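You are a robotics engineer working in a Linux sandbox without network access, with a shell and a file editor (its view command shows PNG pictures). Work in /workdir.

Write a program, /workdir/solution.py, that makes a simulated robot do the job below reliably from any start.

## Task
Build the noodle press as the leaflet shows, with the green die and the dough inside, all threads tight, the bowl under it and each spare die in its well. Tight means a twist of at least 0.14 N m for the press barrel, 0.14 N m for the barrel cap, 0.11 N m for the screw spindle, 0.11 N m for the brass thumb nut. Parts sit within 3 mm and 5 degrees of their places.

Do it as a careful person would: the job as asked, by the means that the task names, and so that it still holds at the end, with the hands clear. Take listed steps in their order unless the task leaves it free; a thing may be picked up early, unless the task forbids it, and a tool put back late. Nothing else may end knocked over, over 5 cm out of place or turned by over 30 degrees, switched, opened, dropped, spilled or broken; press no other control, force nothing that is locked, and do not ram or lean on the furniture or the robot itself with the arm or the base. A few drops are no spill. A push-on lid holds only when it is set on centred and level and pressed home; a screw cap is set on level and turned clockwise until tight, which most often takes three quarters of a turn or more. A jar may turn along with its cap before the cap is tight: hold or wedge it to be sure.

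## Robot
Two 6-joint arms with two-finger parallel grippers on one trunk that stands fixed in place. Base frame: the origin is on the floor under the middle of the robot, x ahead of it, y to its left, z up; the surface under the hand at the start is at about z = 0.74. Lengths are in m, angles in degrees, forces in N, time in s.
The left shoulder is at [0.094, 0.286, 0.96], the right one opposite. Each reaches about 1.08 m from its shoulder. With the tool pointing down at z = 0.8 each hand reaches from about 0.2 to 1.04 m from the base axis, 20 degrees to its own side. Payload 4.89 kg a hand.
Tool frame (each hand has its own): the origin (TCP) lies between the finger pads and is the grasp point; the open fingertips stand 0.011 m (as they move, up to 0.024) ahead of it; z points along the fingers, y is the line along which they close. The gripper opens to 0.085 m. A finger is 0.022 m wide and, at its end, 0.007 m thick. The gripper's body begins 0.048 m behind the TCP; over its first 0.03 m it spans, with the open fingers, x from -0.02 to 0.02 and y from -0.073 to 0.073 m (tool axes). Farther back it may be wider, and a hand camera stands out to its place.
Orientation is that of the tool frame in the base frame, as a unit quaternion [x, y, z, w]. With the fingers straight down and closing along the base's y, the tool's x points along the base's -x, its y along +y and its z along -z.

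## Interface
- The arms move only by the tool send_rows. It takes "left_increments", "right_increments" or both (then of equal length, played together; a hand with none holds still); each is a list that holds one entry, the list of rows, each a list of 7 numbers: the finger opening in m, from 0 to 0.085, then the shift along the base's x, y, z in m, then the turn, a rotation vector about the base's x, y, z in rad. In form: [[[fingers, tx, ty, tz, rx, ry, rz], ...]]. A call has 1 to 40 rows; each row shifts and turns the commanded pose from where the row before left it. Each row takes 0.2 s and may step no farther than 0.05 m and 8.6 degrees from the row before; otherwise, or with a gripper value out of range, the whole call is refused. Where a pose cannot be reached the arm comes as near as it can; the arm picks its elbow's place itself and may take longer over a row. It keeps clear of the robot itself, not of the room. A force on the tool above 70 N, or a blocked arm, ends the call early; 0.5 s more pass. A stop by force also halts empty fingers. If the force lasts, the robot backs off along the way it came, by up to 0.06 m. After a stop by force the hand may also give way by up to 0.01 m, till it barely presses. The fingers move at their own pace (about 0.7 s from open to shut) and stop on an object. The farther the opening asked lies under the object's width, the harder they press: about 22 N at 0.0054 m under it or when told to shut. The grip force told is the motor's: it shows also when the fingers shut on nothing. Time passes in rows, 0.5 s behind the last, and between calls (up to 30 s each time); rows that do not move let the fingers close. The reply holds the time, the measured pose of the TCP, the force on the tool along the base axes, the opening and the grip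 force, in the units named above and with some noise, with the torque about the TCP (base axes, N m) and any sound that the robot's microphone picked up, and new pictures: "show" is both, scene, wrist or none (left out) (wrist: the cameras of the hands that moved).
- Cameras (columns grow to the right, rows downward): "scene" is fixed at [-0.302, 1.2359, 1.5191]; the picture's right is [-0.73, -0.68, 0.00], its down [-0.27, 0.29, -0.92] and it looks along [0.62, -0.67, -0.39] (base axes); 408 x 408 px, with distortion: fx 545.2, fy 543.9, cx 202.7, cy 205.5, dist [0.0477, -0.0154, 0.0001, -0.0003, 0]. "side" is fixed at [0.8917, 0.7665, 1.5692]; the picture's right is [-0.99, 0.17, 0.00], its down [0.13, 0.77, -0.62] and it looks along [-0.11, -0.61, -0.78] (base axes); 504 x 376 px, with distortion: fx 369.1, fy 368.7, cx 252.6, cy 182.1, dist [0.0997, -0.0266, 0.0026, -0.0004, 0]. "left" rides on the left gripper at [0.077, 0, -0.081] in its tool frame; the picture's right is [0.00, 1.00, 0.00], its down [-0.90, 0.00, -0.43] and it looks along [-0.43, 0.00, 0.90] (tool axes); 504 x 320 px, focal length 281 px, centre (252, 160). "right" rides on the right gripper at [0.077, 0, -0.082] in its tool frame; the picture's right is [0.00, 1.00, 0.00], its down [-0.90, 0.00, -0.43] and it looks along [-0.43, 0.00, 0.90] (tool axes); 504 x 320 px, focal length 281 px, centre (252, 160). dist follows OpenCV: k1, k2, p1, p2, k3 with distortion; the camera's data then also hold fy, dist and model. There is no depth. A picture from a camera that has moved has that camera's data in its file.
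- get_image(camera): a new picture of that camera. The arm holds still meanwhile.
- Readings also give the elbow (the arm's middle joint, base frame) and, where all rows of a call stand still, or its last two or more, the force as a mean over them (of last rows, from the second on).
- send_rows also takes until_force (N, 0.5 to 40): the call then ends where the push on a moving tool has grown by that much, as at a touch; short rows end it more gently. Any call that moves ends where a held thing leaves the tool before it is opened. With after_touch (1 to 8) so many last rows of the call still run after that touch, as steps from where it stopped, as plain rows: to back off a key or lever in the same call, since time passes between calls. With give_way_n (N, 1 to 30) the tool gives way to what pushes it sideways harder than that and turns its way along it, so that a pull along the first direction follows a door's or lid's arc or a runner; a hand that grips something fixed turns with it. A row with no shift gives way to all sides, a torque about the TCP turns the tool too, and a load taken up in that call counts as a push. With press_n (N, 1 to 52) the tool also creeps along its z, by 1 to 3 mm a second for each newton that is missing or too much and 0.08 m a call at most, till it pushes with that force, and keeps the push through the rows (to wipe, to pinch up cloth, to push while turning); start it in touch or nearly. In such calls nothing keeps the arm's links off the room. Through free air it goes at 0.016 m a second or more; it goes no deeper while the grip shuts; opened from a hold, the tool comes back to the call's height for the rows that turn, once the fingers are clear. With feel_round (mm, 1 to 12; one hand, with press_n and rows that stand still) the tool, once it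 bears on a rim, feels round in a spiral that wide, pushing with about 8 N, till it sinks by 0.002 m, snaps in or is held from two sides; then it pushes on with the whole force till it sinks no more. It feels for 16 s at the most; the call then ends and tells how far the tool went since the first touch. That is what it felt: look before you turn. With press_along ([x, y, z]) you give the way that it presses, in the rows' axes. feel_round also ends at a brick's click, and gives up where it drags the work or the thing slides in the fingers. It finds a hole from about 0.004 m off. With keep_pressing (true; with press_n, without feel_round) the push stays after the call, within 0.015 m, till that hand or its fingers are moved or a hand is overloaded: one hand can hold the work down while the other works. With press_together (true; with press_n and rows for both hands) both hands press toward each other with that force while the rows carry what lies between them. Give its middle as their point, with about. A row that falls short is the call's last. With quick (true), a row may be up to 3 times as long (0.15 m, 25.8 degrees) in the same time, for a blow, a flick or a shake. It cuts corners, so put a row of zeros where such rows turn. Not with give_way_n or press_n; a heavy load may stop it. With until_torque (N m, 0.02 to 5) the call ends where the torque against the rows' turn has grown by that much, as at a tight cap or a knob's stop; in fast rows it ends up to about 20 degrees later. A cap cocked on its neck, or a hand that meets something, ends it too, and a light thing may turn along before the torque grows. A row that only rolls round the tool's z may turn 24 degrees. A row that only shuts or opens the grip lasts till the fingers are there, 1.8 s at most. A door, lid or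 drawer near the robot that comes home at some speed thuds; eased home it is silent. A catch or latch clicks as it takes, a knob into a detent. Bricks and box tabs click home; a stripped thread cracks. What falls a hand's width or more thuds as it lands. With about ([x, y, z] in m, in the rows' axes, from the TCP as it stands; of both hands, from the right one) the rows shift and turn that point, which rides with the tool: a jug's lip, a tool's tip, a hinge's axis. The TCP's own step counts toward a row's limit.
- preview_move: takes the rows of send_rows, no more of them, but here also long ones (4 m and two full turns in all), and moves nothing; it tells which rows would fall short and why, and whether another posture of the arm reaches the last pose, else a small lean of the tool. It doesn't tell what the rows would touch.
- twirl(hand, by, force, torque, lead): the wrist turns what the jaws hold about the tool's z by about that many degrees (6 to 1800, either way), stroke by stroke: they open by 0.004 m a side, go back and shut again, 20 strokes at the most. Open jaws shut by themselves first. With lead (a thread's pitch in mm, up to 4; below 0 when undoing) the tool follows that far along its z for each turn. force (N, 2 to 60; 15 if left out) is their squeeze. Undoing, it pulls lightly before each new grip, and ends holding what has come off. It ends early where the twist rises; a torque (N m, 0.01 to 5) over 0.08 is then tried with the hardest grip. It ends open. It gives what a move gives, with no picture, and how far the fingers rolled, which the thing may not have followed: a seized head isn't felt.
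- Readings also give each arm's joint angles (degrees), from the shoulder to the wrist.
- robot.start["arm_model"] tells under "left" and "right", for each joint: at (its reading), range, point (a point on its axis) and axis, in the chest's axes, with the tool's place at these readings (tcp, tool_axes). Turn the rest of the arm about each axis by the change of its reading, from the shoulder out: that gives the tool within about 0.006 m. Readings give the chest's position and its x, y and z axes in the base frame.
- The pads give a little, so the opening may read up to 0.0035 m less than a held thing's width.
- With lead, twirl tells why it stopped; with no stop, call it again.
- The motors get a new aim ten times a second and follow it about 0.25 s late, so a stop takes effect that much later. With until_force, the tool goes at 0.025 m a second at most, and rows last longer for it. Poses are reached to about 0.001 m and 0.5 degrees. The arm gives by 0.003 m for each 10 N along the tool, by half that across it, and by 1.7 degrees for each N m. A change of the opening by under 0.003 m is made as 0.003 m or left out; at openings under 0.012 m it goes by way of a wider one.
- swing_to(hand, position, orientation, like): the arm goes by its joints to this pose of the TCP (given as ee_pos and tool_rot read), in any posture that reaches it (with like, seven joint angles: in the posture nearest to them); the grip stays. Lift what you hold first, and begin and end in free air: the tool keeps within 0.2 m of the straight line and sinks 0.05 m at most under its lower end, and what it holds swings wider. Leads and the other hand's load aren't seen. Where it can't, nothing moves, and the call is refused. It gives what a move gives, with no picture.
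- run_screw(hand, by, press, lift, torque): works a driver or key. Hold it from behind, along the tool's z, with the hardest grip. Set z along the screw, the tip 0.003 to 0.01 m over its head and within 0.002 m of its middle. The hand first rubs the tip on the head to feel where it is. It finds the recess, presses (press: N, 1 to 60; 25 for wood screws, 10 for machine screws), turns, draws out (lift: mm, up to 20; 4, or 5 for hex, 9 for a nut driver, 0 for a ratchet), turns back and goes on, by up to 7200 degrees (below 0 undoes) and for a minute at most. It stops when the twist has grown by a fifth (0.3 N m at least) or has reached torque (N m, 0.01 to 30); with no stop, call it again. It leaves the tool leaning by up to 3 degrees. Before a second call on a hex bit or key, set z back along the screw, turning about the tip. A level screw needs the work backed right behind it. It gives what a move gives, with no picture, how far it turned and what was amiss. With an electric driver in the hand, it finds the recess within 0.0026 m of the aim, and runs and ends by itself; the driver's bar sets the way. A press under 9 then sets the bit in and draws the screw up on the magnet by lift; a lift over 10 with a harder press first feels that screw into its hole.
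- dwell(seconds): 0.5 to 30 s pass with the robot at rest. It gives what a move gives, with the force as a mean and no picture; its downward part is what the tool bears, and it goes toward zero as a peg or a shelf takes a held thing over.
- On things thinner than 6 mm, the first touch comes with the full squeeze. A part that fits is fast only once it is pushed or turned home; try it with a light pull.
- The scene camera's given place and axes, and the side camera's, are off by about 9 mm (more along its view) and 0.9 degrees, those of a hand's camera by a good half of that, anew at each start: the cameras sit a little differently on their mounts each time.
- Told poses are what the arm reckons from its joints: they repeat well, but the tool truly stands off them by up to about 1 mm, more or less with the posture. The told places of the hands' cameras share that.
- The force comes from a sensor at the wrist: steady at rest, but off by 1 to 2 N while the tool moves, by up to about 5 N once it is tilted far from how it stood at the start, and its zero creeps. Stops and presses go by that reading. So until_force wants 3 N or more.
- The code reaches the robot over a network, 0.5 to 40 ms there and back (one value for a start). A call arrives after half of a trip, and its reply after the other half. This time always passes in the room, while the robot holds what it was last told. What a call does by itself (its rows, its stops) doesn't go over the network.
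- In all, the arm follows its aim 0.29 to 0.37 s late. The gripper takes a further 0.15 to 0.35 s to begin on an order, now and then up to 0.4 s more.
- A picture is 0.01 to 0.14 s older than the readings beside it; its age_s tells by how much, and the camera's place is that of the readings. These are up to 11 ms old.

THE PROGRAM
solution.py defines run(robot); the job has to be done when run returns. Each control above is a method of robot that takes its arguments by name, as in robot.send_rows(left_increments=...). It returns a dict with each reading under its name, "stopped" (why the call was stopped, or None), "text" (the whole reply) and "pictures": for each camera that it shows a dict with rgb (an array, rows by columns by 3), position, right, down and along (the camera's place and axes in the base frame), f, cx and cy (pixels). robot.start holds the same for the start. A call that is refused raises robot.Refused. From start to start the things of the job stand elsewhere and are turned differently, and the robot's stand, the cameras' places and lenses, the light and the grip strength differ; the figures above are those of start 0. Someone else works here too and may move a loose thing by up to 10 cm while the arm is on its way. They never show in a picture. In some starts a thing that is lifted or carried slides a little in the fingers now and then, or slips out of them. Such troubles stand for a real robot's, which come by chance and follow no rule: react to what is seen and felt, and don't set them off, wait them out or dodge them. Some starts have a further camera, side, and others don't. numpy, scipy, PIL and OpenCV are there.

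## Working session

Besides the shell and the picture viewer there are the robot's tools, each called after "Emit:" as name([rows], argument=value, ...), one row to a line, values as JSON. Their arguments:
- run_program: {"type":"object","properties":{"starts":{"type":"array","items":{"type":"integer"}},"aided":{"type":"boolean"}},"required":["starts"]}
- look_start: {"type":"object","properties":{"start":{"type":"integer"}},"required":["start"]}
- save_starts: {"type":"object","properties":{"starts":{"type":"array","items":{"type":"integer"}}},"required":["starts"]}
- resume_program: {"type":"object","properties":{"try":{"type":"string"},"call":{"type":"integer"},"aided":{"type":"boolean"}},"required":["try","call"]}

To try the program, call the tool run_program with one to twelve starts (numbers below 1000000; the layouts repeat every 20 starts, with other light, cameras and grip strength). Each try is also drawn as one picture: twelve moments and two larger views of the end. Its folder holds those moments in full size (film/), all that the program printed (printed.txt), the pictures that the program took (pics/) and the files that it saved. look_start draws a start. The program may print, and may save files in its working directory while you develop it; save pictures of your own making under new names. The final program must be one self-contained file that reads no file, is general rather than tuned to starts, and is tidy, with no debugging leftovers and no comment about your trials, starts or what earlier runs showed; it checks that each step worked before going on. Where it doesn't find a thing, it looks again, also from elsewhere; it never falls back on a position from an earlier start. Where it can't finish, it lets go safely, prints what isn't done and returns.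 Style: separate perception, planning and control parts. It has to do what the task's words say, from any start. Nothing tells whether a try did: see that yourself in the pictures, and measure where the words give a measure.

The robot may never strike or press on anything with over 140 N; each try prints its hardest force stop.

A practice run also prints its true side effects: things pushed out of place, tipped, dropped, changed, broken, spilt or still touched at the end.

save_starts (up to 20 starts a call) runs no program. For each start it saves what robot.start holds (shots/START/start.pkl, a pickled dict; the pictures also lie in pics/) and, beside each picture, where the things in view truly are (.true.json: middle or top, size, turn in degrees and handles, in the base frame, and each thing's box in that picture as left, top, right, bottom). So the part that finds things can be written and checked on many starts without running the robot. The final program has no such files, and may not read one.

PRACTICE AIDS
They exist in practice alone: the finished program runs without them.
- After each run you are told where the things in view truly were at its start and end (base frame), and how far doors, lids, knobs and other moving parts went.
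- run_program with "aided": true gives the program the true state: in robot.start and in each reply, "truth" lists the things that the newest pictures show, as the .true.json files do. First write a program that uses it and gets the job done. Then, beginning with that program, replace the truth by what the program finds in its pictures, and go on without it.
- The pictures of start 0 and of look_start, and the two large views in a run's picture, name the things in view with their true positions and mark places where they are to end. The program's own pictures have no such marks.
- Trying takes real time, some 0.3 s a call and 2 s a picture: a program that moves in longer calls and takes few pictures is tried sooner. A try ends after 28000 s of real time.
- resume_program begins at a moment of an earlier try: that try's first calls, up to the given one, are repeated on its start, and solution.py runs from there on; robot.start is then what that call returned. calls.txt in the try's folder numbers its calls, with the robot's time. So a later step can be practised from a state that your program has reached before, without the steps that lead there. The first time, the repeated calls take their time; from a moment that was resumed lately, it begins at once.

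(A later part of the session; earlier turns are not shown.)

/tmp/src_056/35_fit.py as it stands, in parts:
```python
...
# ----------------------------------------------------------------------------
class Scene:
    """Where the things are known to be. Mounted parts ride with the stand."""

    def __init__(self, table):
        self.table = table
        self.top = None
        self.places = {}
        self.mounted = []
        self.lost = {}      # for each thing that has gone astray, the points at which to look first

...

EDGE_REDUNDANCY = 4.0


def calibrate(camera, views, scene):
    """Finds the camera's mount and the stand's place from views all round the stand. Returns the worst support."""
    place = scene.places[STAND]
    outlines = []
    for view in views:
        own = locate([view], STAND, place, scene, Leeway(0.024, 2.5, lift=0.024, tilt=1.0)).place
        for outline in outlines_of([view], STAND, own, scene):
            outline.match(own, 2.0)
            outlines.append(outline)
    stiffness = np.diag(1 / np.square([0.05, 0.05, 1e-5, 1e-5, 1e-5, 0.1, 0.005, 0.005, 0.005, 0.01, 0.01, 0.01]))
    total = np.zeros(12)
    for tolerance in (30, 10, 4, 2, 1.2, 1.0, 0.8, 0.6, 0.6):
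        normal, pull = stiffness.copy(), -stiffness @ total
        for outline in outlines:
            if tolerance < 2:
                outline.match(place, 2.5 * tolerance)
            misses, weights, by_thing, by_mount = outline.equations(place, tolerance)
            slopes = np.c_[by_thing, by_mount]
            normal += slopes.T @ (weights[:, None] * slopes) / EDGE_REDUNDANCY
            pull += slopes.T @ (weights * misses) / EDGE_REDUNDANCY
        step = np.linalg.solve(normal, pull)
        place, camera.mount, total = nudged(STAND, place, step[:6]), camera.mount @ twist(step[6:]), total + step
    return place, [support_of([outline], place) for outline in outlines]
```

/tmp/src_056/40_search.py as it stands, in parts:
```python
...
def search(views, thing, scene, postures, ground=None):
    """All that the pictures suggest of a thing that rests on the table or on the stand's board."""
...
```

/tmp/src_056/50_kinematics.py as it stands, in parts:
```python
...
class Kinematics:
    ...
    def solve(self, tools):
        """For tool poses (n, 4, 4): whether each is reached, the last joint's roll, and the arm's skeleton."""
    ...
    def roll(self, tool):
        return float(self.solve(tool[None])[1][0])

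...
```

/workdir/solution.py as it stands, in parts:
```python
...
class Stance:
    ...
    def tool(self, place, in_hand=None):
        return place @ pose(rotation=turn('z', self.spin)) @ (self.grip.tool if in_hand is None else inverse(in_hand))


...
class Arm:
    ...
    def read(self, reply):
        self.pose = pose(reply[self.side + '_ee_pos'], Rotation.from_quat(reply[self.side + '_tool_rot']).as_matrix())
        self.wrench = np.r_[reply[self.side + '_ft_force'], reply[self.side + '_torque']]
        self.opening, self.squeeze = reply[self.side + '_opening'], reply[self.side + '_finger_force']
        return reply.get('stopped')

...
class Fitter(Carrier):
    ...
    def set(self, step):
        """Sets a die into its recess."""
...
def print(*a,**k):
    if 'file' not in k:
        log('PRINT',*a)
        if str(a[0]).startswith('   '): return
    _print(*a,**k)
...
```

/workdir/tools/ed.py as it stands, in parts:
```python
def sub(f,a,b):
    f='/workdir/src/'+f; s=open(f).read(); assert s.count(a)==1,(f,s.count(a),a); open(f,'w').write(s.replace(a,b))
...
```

View /workdir/runs/057_start275/film.png

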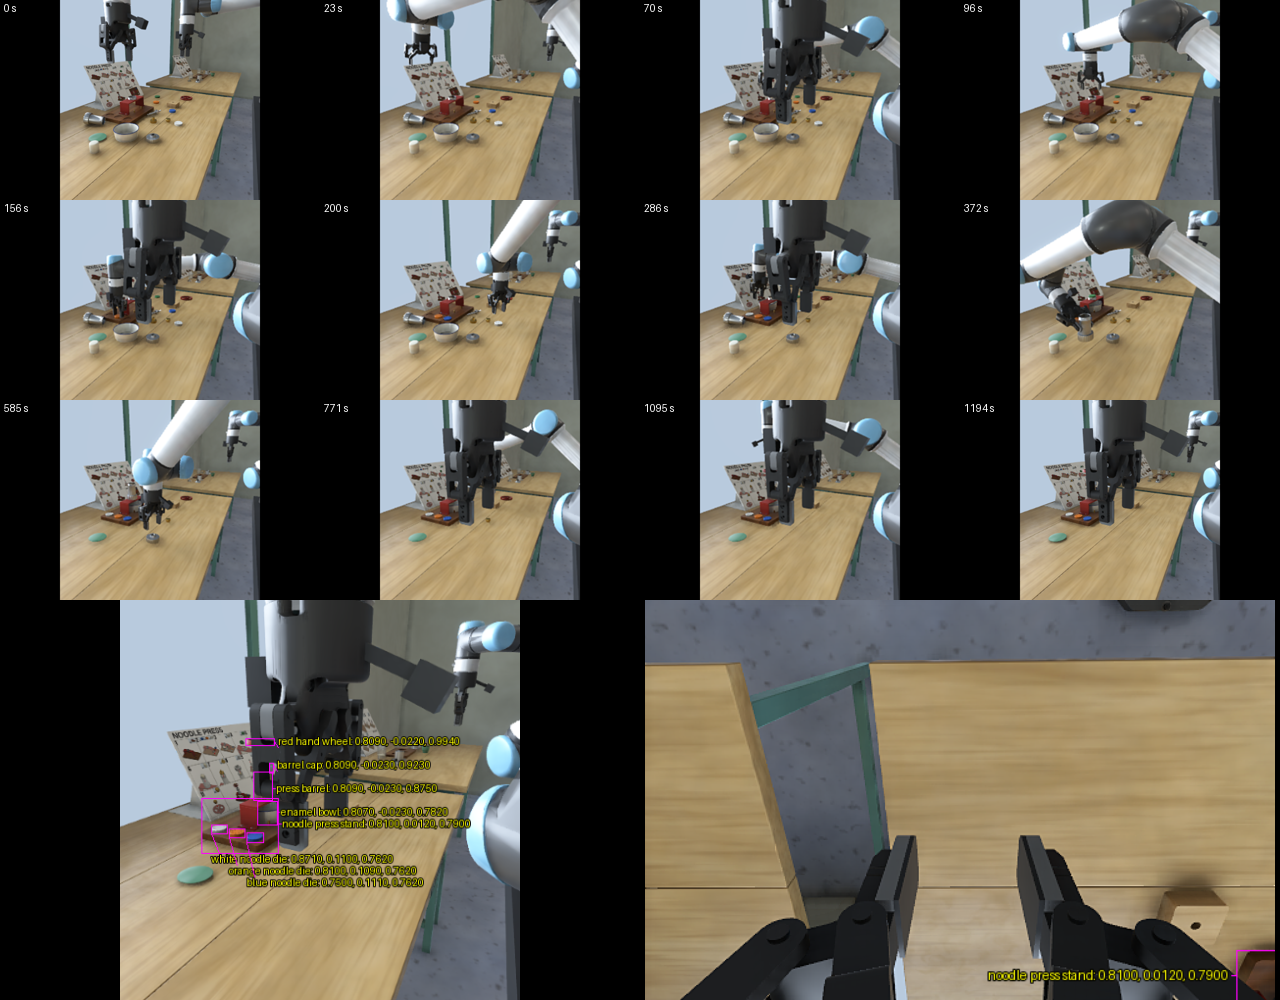

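```bash
cd /workdir; python3 build.py; python3 - <<'EOF'
import ast,re,collections,builtins
src=open('/workdir/solution.py').read(); tree=ast.parse(src)
print('lines',src.count('\n'),'long',[i+1 for i,l in enumerate(src.split('\n')) if len(l)>120],'trailing',[i+1 for i,l in enumerate(src.split('\n')) if l!=l.rstrip()])
words=collections.Counter(re.findall(r'[A-Za-z_]\w*',src))
defs=set()
for n in ast.walk(tree):
    if isinstance(n,(ast.FunctionDef,ast.ClassDef)): defs.add(n.name)
    if isinstance(n,ast.Name) and isinstance(n.ctx,ast.Store): defs.add(n.id)
    if isinstance(n,ast.Attribute) and isinstance(n.ctx,ast.Store): defs.add(n.attr)
    if isinstance(n,(ast.Import,ast.ImportFrom)): defs|={(a.asname or a.name) for a in n.names}
    if isinstance(n,ast.arg): defs.add(n.arg)
print('used once',[d for d in defs if words[d]==1])
loads={n.id for n in ast.walk(tree) if isinstance(n,ast.Name) and isinstance(n.ctx,ast.Load)}
print('undefined',[l for l in loads if l not in defs and not hasattr(builtins,l) and l not in('error','mishap','refusal')])
for f in ast.walk(tree):
    if isinstance(f,ast.FunctionDef):
        st={n.id for n in ast.walk(f) if isinstance(n,ast.Name) and isinstance(n.ctx,ast.Store)}|{a.arg for a in f.args.args}
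        ld={n.id for n in ast.walk(f) if isinstance(n,ast.Name) and isinstance(n.ctx,ast.Load)}
        if st-ld-{'_','self'}: print('unused in',f.name,st-ld-{'_','self'})
print([l for l in src.split('\n') if re.search(r'\b(truth|open\(|pickle|trial|start \d|debug|TODO|runs?/)',l)])
EOF
sed -n 1,16p solution.py; cat src/40_search.py
```

```text
lines 2442 long [] trailing []
used once ['run']
undefined []
unused in colour_map {'layer'}
unused in sample {'eye'}
unused in sample {'eye'}
[]
"""Builds the noodle press in the order of its leaflet.

The file has five parts: models (geometry, shapes, the catalogue of things), perception, planning, control,
and the job, which strings them together and checks every step.
"""
import contextlib
import itertools
from dataclasses import dataclass, field
from functools import cached_property, lru_cache

import cv2
import numpy as np
from scipy.spatial.transform import Rotation

# ----------------------------------------------------------------------------
# Geometry: poses are 4 x 4 matrices, lengths are metres
# ----------------------------------------------------------------------------
# Perception: searching the table for a thing
# ----------------------------------------------------------------------------
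MAP_CELL = 3 * MM
MAP_CORNER = np.array([0.2, -0.75])
MAP_SIZE = (350, 500)


def resting_pose(thing, posture, yaw=0.0):
    """How a thing rests on a level surface at z = 0, its middle over the origin. The spindle stands in its holder."""
    foot = HOLDER_FLOOR if thing is SPINDLE else 0.0
    tilt, height = {'upright': (0, foot), 'flipped': (180, thing.height), 'lying': thing.lying}[posture]
    place = pose(height * UP, turn('z', yaw) @ turn('y', tilt))
    return shifted(place, -apply(place, thing.mark.middle) * [1, 1, 0])


def unexplained(view, thing, scene, ground=None):
    """The pixels that show neither the fingers nor a known thing other than this one and its ground."""
    mask, ground = np.zeros_like(view.free), ground or (HOLDER if thing is SPINDLE else None)
    for shape, place in scene.others(thing):
        if not (ground and shape is ground.shape):
            mask |= view.silhouette(shape.hulls, place)
    return view.free & (1 - grown(mask, 1))


def colour_map(views, masks, colours, height):
    """How much every cell of a level plane shows the colours, as a mean over the views."""
    total, weight = np.zeros((2, *MAP_SIZE[::-1]), np.float32)
    cells = np.array([[MAP_CELL, 0, MAP_CORNER[0]], [0, MAP_CELL, MAP_CORNER[1]], [0, 0, height], [0, 0, 1]])
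    for view, mask in zip(views, masks):
        lens = np.array([[view.focal, 0, view.centre[0]], [0, view.focal, view.centre[1]], [0, 0, 1]])
        to_pixels = lens @ (inverse(view.pose) @ cells)[:3]
        trust = mask * view.steepness ** 6 * (view.steepness > 0.5)
        ahead = (np.arange(MAP_SIZE[0]) * to_pixels[2, 0] + np.arange(MAP_SIZE[1])[:, None] * to_pixels[2, 1]
                 + to_pixels[2, 2]) > 0
        for layer, source in ((total, trust * view.share(colours)), (weight, trust)):
            layer += ahead * cv2.warpPerspective(source, to_pixels, MAP_SIZE,
                                                 flags=cv2.INTER_LINEAR | cv2.WARP_INVERSE_MAP)
    return total / (weight + 0.002)


def table_top(views, height):
    """The cells of the map that lie on the table: the hull of the largest wooden area."""
    wood = (colour_map(views, [view.free for view in views], ('wood',), height) > 0.6).astype(np.uint8)
    _, labels, areas, _ = cv2.connectedComponentsWithStats(cv2.erode(wood, np.ones((5, 5), np.uint8)))
    top = np.zeros_like(wood)
    paint(top, np.argwhere(labels == 1 + areas[1:, cv2.CC_STAT_AREA].argmax())[:, ::-1])
    return top


def footprint_kernel(points):
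    """Weights that reward a colour on the points' footprint and count against it just outside."""
    reach = int(np.abs(points[:, :2]).max() / MAP_CELL) + 6
    inside = np.zeros((2 * reach + 1,) * 2, np.uint8)
    columns, rows = np.round(points[:, :2] / MAP_CELL).astype(int).T + reach
    inside[rows, columns] = 1
    inside = cv2.morphologyEx(inside, cv2.MORPH_CLOSE, np.ones((3, 3), np.uint8))
    ring = grown(inside, 4) - grown(inside, 1)
    return (inside / inside.sum() - 0.7 * ring / ring.sum()).astype(np.float32)


def candidates(views, masks, thing, posture, level, region):
    """The places at which the colours in the views suggest the thing, the likeliest first."""
    mark = thing.mark
    period = 360 if posture == 'lying' else thing.period
    spacing = 6 if mark.radius > 0.1 else 12
    rests = [raised(resting_pose(thing, posture, yaw), level) for yaw in np.arange(0, max(period, 1), spacing)]
    height = np.percentile(apply(rests[0], mark.filling)[:, 2], 70)
    colour = colour_map(views, masks, thing.colours, height)
    fits = np.array([cv2.filter2D(colour, -1, footprint_kernel(apply(rest, mark.filling)),
                                  borderType=cv2.BORDER_REPLICATE) for rest in rests])
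    best = fits.max(axis=0) * region
    while best.max() > 0.18:
        row, column = np.unravel_index(best.argmax(), best.shape)
        cv2.circle(best, (int(column), int(row)), int(0.5 * thing.shape.radius / MAP_CELL) + 2, 0, -1)
        yield shifted(rests[fits[:, row, column].argmax()], [*(MAP_CORNER + MAP_CELL * np.array([column, row])), 0])


def colour_agreement(views, masks, thing, place, scene):
    """How well the thing's colours fill its outline at this place, less how far they spill over it."""
    inner, outer = [np.zeros(0)], [np.zeros(1)]
    for view, mask in zip(views, masks):
        for rider, relative in scene.group(thing)[1:]:
            mask = mask & (1 - view.silhouette(rider.hulls, place @ relative))
        share = view.share(thing.colours)
        cells = view.cells(view.project(apply(place, thing.mark.filling)))
        inner.append(share[cells][mask[cells] > 0])
        silhouette = view.silhouette(thing.shape.hulls, place)
        outer.append(share[(grown(silhouette, 6) > grown(silhouette, 2)) & (mask > 0)])
    inner, outer = np.concatenate(inner), np.concatenate(outer)
    return float(inner.mean() - 1.5 * outer.mean()) if len(inner) else 0.0


def colour_fill(view, thing, place, scene):
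    """The share of the thing's colours in the pixels that would show it at this place, past all other things."""
    points = apply(place, thing.shape.filling[::11])
    points = points[view.shows(points)]
    for screen, at in scene.others(thing):
        points = points[~screen.hides(apply(inverse(at), points), apply(inverse(at), view.eye))]
    return float(view.share(thing.colours)[view.cells(view.project(points))].sum() / max(len(points), 1))


def best_views(views, masks, thing, place, count):
    """The views that show the most of a thing from nearest by."""
    points = apply(place, thing.mark.filling[::7])
    worth = [mask[view.cells(view.project(points))].mean() ** 2 / np.linalg.norm(thing.middle(place) - view.eye) ** 2
             for view, mask in zip(views, masks)]
    chosen = [i for i in np.argsort(worth)[::-1][:count] if worth[i] > 0.2 * max(worth)]
    return [views[i] for i in chosen], [masks[i] for i in chosen]


def level_of(ground, scene):
    """The height of the table or, given the stand, of its board, and the cells of the map that it covers."""
    if ground is None:
        return scene.table, cv2.erode(scene.top, np.ones((11, 11), np.uint8), borderValue=0)
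    corners, region = apply(scene.places[ground], ground.shape.hulls[0]), np.zeros_like(scene.top)
    paint(region, (corners[:, :2] - MAP_CORNER) / MAP_CELL)
    return corners[:, 2].max(), region


@dataclass(order=True)
class Find:
    """A place at which a thing may be, and how much its colours and edges speak for it."""
    score: float = 0.0
    place: np.ndarray = field(default=None, compare=False)


def judge(views, masks, thing, guess, scene):
    """Fits a thing that rests on a level near a guess. Once measured, the stand is not tried the other way round."""
    calibrated = all(view.camera.calibrated for view in views)
    measured = thing is STAND and calibrated
    views, masks = best_views(views, masks, thing, guess, 3 if calibrated else 1)
    if not views or (measured and guess[:3, 0] @ scene.places[STAND][:3, 0] < 0):
        return Find(0.0, guess)
    turning = 45 if thing.period == 90 else 12 if thing.period or is_tilted(guess) else 0
    leeway = Leeway(max(0.009, 0.16 * thing.shape.radius), turning, lift=0.0005 if calibrated else 0.012)
    sighting = locate(views, thing, guess, scene, leeway)
    colour = colour_agreement(views, masks, thing, sighting.place, scene)
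    return Find(sighting.support * max(colour, 0) * min(1.0, sighting.seen / (0.25 if measured else 0.5)),
                sighting.place)


def search(views, thing, scene, postures, ground=None):
    """All that the pictures suggest of a thing that rests on the table or on the stand's board."""
    masks = [unexplained(view, thing, scene, ground) for view in views]
    finds = [Find()]
    for posture in postures:
        for rank, place in zip(range(12), candidates(views, masks, thing, posture, *level_of(ground, scene))):
            if rank >= 4 and max(finds).score > 0.45:
                break
            for yaw in (0, 180) if posture == 'lying' or thing.period == 360 else (0,):
                guess = turned_about(place, apply(place, thing.mark.middle), turn('z', yaw))
                finds.append(judge(views, masks, thing, guess, scene))
    return finds


def attitudes(thing):
    """Rotations that cover the ways in which a thing can lean, closer together for a large one."""
    spacing = min(18.0, np.degrees(9 * MM / thing.shape.radius))
    for tilt in np.linspace(0, thing.steepest, round(thing.steepest / spacing) + 1):
        for yaw in np.linspace(0, 360, int(360 * np.sin(np.radians(tilt)) / spacing) + 1, endpoint=False):
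            for spin in np.arange(0, max(thing.period, 1), 15):
                yield turn('z', yaw) @ turn('y', tilt) @ turn('z', spin - yaw)


def leaning_guesses(views, thing, scene, near):
    """For every attitude, the place near a point at which the outline gathers the most votes."""
    across = steps(7 * MM + thing.shape.radius / 4, 3 * MM)
    shifts = lattice(across, across, np.arange(-21, 31, 3) * MM)
    for rotation in attitudes(thing):
        guess = pose(near - rotation @ thing.shape.middle, rotation)
        if outlines := outlines_of(views, thing, guess, scene):
            votes = sum(outline.votes(guess, shifts) for outline in outlines)
            length = sum(outline.weights.sum() for outline in outlines)
            yield Find(votes.max() / length ** 0.75, shifted(guess, shifts[votes.argmax()]))


def refine(views, masks, thing, guess, scene, leeway):
    """Fits a thing to close views. These tell more by their edges than by their colours."""
    for _ in range(3):
        sighting = locate(views, thing, guess, scene, leeway)
        guess = sighting.place
    colour = colour_agreement(views, masks, thing, guess, scene)
    return Find(sighting.support * np.sqrt(max(colour, 0)) * min(1.0, sighting.seen / 0.5), guess)


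def examine(views, thing, scene, near):
    """Fits a thing near a point in any attitude. It is taken to rest on a level if that fits nearly as well."""
    masks = [unexplained(view, thing, scene, scene.ground_at(near)) for view in views]
    guesses = sorted(leaning_guesses(views, thing, scene, near), reverse=True)[:8]
    if not guesses:
        return Find()
    free = Leeway(2 * MM, 5, lift=2 * MM, tilt=8)
    leaning = max(refine(views, masks, thing, guess.place, scene, free) for guess in guesses)
    middle, yaw = thing.middle(leaning.place), bearing(leaning.place[:3, 0 if thing.period else 2])
    level = level_of(scene.ground_at(middle), scene)[0]
    rests = [shifted(resting_pose(thing, posture, yaw + turned), [*middle[:2], level])
             for posture in thing.postures for turned in ((0, 180) if posture == 'lying' else (0,))]
    resting = max(refine(views, masks, thing, rest, scene, resting_leeway(thing, rest, 4 * MM)) for rest in rests)
    return resting if resting.score > 0.75 * leaning.score else leaning


def find_leaflet(views, scene):
    """The leaflet faces the robot: it is a wide block that is not wood, with wood before it and at its sides."""
    masks = [unexplained(view, LEAFLET, scene) for view in views]
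    wood = colour_map(views, masks, ('wood',), scene.table)
    other = colour_map(views, masks, [colour for colour in HUES if colour != 'wood'], scene.table) * scene.top
    across, cell = steps(0.2, 0.01), MAP_CELL
    areas = [(other, lattice(across, np.arange(0.005, 0.09, 0.01))),
             (wood, lattice(across, np.arange(-0.035, 0, 0.01))),
             (wood, lattice([-0.24, -0.22, 0.22, 0.24], [-0.005, 0.005, 0.015]))]
    guess, best = None, 0.0
    for yaw in -90 + steps(45, 3):
        fit = 0
        for colour, points in areas:
            kernel = np.zeros((171, 171), np.float32)
            columns, rows = np.round(points @ turn('z', yaw)[:2, :2].T / cell).astype(int).T + 85
            kernel[rows, columns] = 1 / len(points)
            fit = fit + cv2.filter2D(colour, -1, kernel, borderType=cv2.BORDER_CONSTANT) / len(areas)
        if fit.max() > best:
            row, column = np.unravel_index(fit.argmax(), fit.shape)
            guess, best = pose([*(MAP_CORNER + cell * np.array([column, row])), scene.table], turn('z', yaw)), fit.max()
    return Find(float(best) - 0.4, locate(views, LEAFLET, guess, scene, Leeway(0.03, 4.0)).place)
```

```bash
cd /workdir; python3 - <<'EOF'
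exec(open('/workdir/tools/ed.py').read())
sub('35_fit.py','''EDGE_REDUNDANCY = 4.0


def calibrate(camera, views, scene):
    """Finds the camera's mount and the stand's place from views all round the stand. Returns the worst support."""''','''def calibrate(camera, views, scene):
    """Finds the camera's mount from views all round the stand. Returns the stand's place and each view's support."""''')
sub('35_fit.py','''class Scene:
    """Where the things''','''EDGE_REDUNDANCY = 4.0       # so many neighbouring edge points count as one measurement


class Scene:
    """Where the things''')
EOF
python3 build.py; awk 'length>120' solution.py; python3 -c "import ast;ast.parse(open('/workdir/solution.py').read())"; grep -n "#" solution.py | grep -v -- "-----" | sed 's/.*#/#/' | tr '\n' ' ' | fold -w 220; echo; cat src/50_kinematics.py; cp solution.py /tmp/final_059.py
```

```text
# Geometry: poses are 4 x 4 matrices, lengths are metres # Shapes: solids and their visible edges, given in millimetres # The catalogue: the things on the table, each in a frame with its foot at z = 0 # the turn about z 
that brings it onto itself; 0 for a round thing # between the fingers # height of the fingertips' ends when it is held from above # the width and the height, in millimetres, of each band that the fingers can take # tilt 
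of its axis and height of its origin when it lies on its side # whether it can also rest upside down, and differs then # the greatest tilt in which it is looked for # whether a firm grip would spoil it # the part that sh
ows its colours, where that is not the whole # Perception: pictures of the hands' cameras # Hues are (log red/green, log green/blue), counted from the hue of the table top. # convex pieces, in the tool frame, of what blo
cks the view # metal mirrors other things as it is turned # Perception: fitting a thing's edges to pictures # so many neighbouring edge points count as one measurement # for each thing that has gone astray, the points at
 which to look first # the share of the edges in view that the pictures confirm # the share of the edges that is in view, in the best picture # Perception: searching the table for a thing # Planning: what an arm can reac
h # Planning: the room round a hand, and routes through it # its pose in the tool frame # its pose before it was taken # how often putting it down has failed # Planning: how to take a thing and by which legs to bring it 
to its berth # the tool's pose in the thing's frame # the opening with which the fingers come and go # poses in the support's frame # what it rests on, if not the table # Planning: the leaflet's steps. Heights are those 
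of a part's foot over the table, in millimetres # how the part goes home # where on the stand # from here it comes straight down # here it first bears on the press, or is let go # the least share of its outline that the 
part's colours fill when it is home # the most that a part is turned before its thread holds # the most that the wheel is turned to find its square # Control: one arm and its hand # the robot rounds a row's numbers to th
is # long enough for the fingers to make it without overshooting # Control: moving the cameras and keeping the scene up to date # the score from which a search has found a thing # the same for one that it finds just wher
e it was known to be # the support from which a part is where it was expected # the same for the stand, on which parts cast shadows # the same for a part in its place, which the press half hides # the same for a thing th
at is only seen in passing # how much less is asked each time that a look is repeated after a search # offset, height # it may have moved, with the thing on it # an empty place has edges, too # Control: taking parts, car
rying them and putting them down # it may not be where it was last seen # Control: the ways in which a part goes home # with room to spare over the twist that counts as tight # the parts that the hand has felt go home # 
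The job: every step is done, checked, and tried anew if it went wrong 
# ----------------------------------------------------------------------------
# Planning: what an arm can reach
# ----------------------------------------------------------------------------
class Kinematics:
    """Closed-form inverse kinematics of one arm, elbow up, from the model that the robot gives."""
    STRAIGHTEST_ELBOW = 5.0
    ROLL_LIMIT = 168.0

    def __init__(self, model, chest):
        points = np.array(model['point']) + chest
        self.base = np.array([*points[0, :2], points[1, 2]])
        across = unit(model['axis'][1])
        in_plane = points - np.outer(points @ across, across)
        self.upper_arm = np.linalg.norm(in_plane[3] - in_plane[1])
        self.forearm = np.linalg.norm(in_plane[4] - in_plane[3])
        self.wrist = abs((points[6] - points[4]) @ unit(model['axis'][5]))
        self.hand = abs((np.array(model['tcp']) + chest - points[5]) @ unit(model['axis'][6]))
        self.offset = (points[6] - self.base) @ across
        self.ranges = np.array(model['range'])

    def solve(self, tools):
        """For tool poses (n, 4, 4): whether each is reached, the last joint's roll, and the arm's skeleton."""
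        fingers = tools[:, :3, 2]
        wrist = tools[:, :3, 3] - self.hand * fingers
        spoke = (wrist - self.base)[:, :2]
        span = np.maximum(np.linalg.norm(spoke, axis=1), abs(self.offset) + 0.01)
        azimuth = np.arctan2(spoke[:, 1], spoke[:, 0]) - np.arcsin(self.offset / span)
        outward = np.c_[np.cos(azimuth), np.sin(azimuth), np.zeros(len(tools))]
        across = np.cross(UP, outward)
        link = unit(np.cross(fingers, across))
        knuckle = wrist - self.wrist * link
        reach, rise = np.sum((knuckle - self.base) * outward, axis=1), knuckle[:, 2] - self.base[2]
        a, b = self.upper_arm, self.forearm
        bend = np.arccos(np.clip((reach ** 2 + rise ** 2 - a * a - b * b) / (2 * a * b), -1, 1))
        shoulder = np.arctan2(reach, rise) - np.arctan2(b * np.sin(bend), a + b * np.cos(bend))
        pitch = np.degrees(shoulder + bend - np.arctan2(np.sum(link * outward, axis=1), link[:, 2])) + 90
        roll = np.degrees(np.arctan2(np.sum(tools[:, :3, 1] * -link, axis=1), np.sum(tools[:, :3, 0] * -link, axis=1)))
        reached = ((np.degrees(bend) > self.STRAIGHTEST_ELBOW) & (np.degrees(bend) < self.ranges[3, 1] - 6)
                   & (pitch > self.ranges[4, 0] + 8) & (pitch < self.ranges[4, 1] - 8) & (reach > 0.08)
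                   & (np.abs(roll) < self.ROLL_LIMIT) & (np.abs(np.sum(fingers * across, axis=1)) < 0.9))
        elbow = self.base + a * (np.sin(shoulder)[:, None] * outward + np.cos(shoulder)[:, None] * UP)
        side = np.sign(self.offset) * across
        skeleton = [elbow, knuckle - self.offset * across - 0.015 * side, knuckle + 0.015 * side,
                    wrist + 0.015 * link, wrist + 0.13 * fingers]
        return reached, roll, np.stack(skeleton, axis=1)

    def reaches(self, *tools):
        return bool(self.solve(np.array(tools))[0].all())

    def roll(self, tool):
        return float(self.solve(tool[None])[1][0])

    def outward(self, point):
        """The bearing of the arm's plane when the tool stands upright at point."""
        spoke = (point - self.base)[:2]
        return bearing(spoke) - np.degrees(np.arcsin(self.offset / max(np.linalg.norm(spoke), 0.2)))
```

```bash
cd /workdir; python3 - <<'EOF'
import ast
src=open('/workdir/solution.py').read(); tree=ast.parse(src)
attrs=[(n.attr,ast.unparse(n.value)) for n in ast.walk(tree) if isinstance(n,ast.Attribute) and isinstance(n.ctx,ast.Load)]
used={a for a,v in attrs if v not in('np','cv2','itertools','np.linalg')}
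names={n.id for n in ast.walk(tree) if isinstance(n,ast.Name) and isinstance(n.ctx,ast.Load)}
for c in tree.body:
    if isinstance(c,ast.ClassDef):
        for f in c.body:
            ns=[f.name] if isinstance(f,ast.FunctionDef) else [t.id for t in (f.targets if isinstance(f,ast.Assign) else [f.target]) if isinstance(t,ast.Name)] if isinstance(f,(ast.Assign,ast.AnnAssign)) else []
            for n in ns:
                if n not in used and not n.startswith('__'): print('member not read:',c.name,n)
    if isinstance(c,ast.FunctionDef) and c.name not in names: print('function unused:',c.name)
print({n.attr for n in ast.walk(tree) if isinstance(n,ast.Attribute) and isinstance(n.ctx,ast.Store)}-used)
EOF
grep -n "\.roll(" solution.py tools/*.py dev/*.py | cut -c1-140
```

```text
member not read: Kinematics roll
member not read: Fitter set
member not read: Fitter feed
member not read: Fitter key
member not read: Fitter screw
function unused: run
set()
solution.py:563:        across = np.maximum(slopes - 1.2 * np.roll(slopes, self.DIRECTIONS // 2, axis=0), 0)
solution.py:1117:                            for a, b in zip(corners, np.roll(corners, 1, axis=0))])
dev/exp.py:11:        if not kin.reaches(T): print('no reach',k,T[:3,3],kin.roll(T))
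```

```bash
cd /workdir; python3 - <<'EOF'
exec(open('/workdir/tools/ed.py').read())
sub('50_kinematics.py','''    def roll(self, tool):
        return float(self.solve(tool[None])[1][0])

''','')
EOF
python3 build.py; cp solution.py /tmp/final_059.py; md5sum solution.py; tail -12 solution.py
```

```text
6780d0635a38af088de7eec4a10e1dc9  solution.py
                action()


def run(robot):
    job = Job(robot)
    try:
        job.build()
    except Exception as error:
        print(f'Giving up: {error}')
    job.finish()
    undone = [step.thing.name for step in STEPS if step.thing not in job.scene.mounted]
    print('Not done: ' + ', '.join(undone) if undone else 'The noodle press is built.')
```

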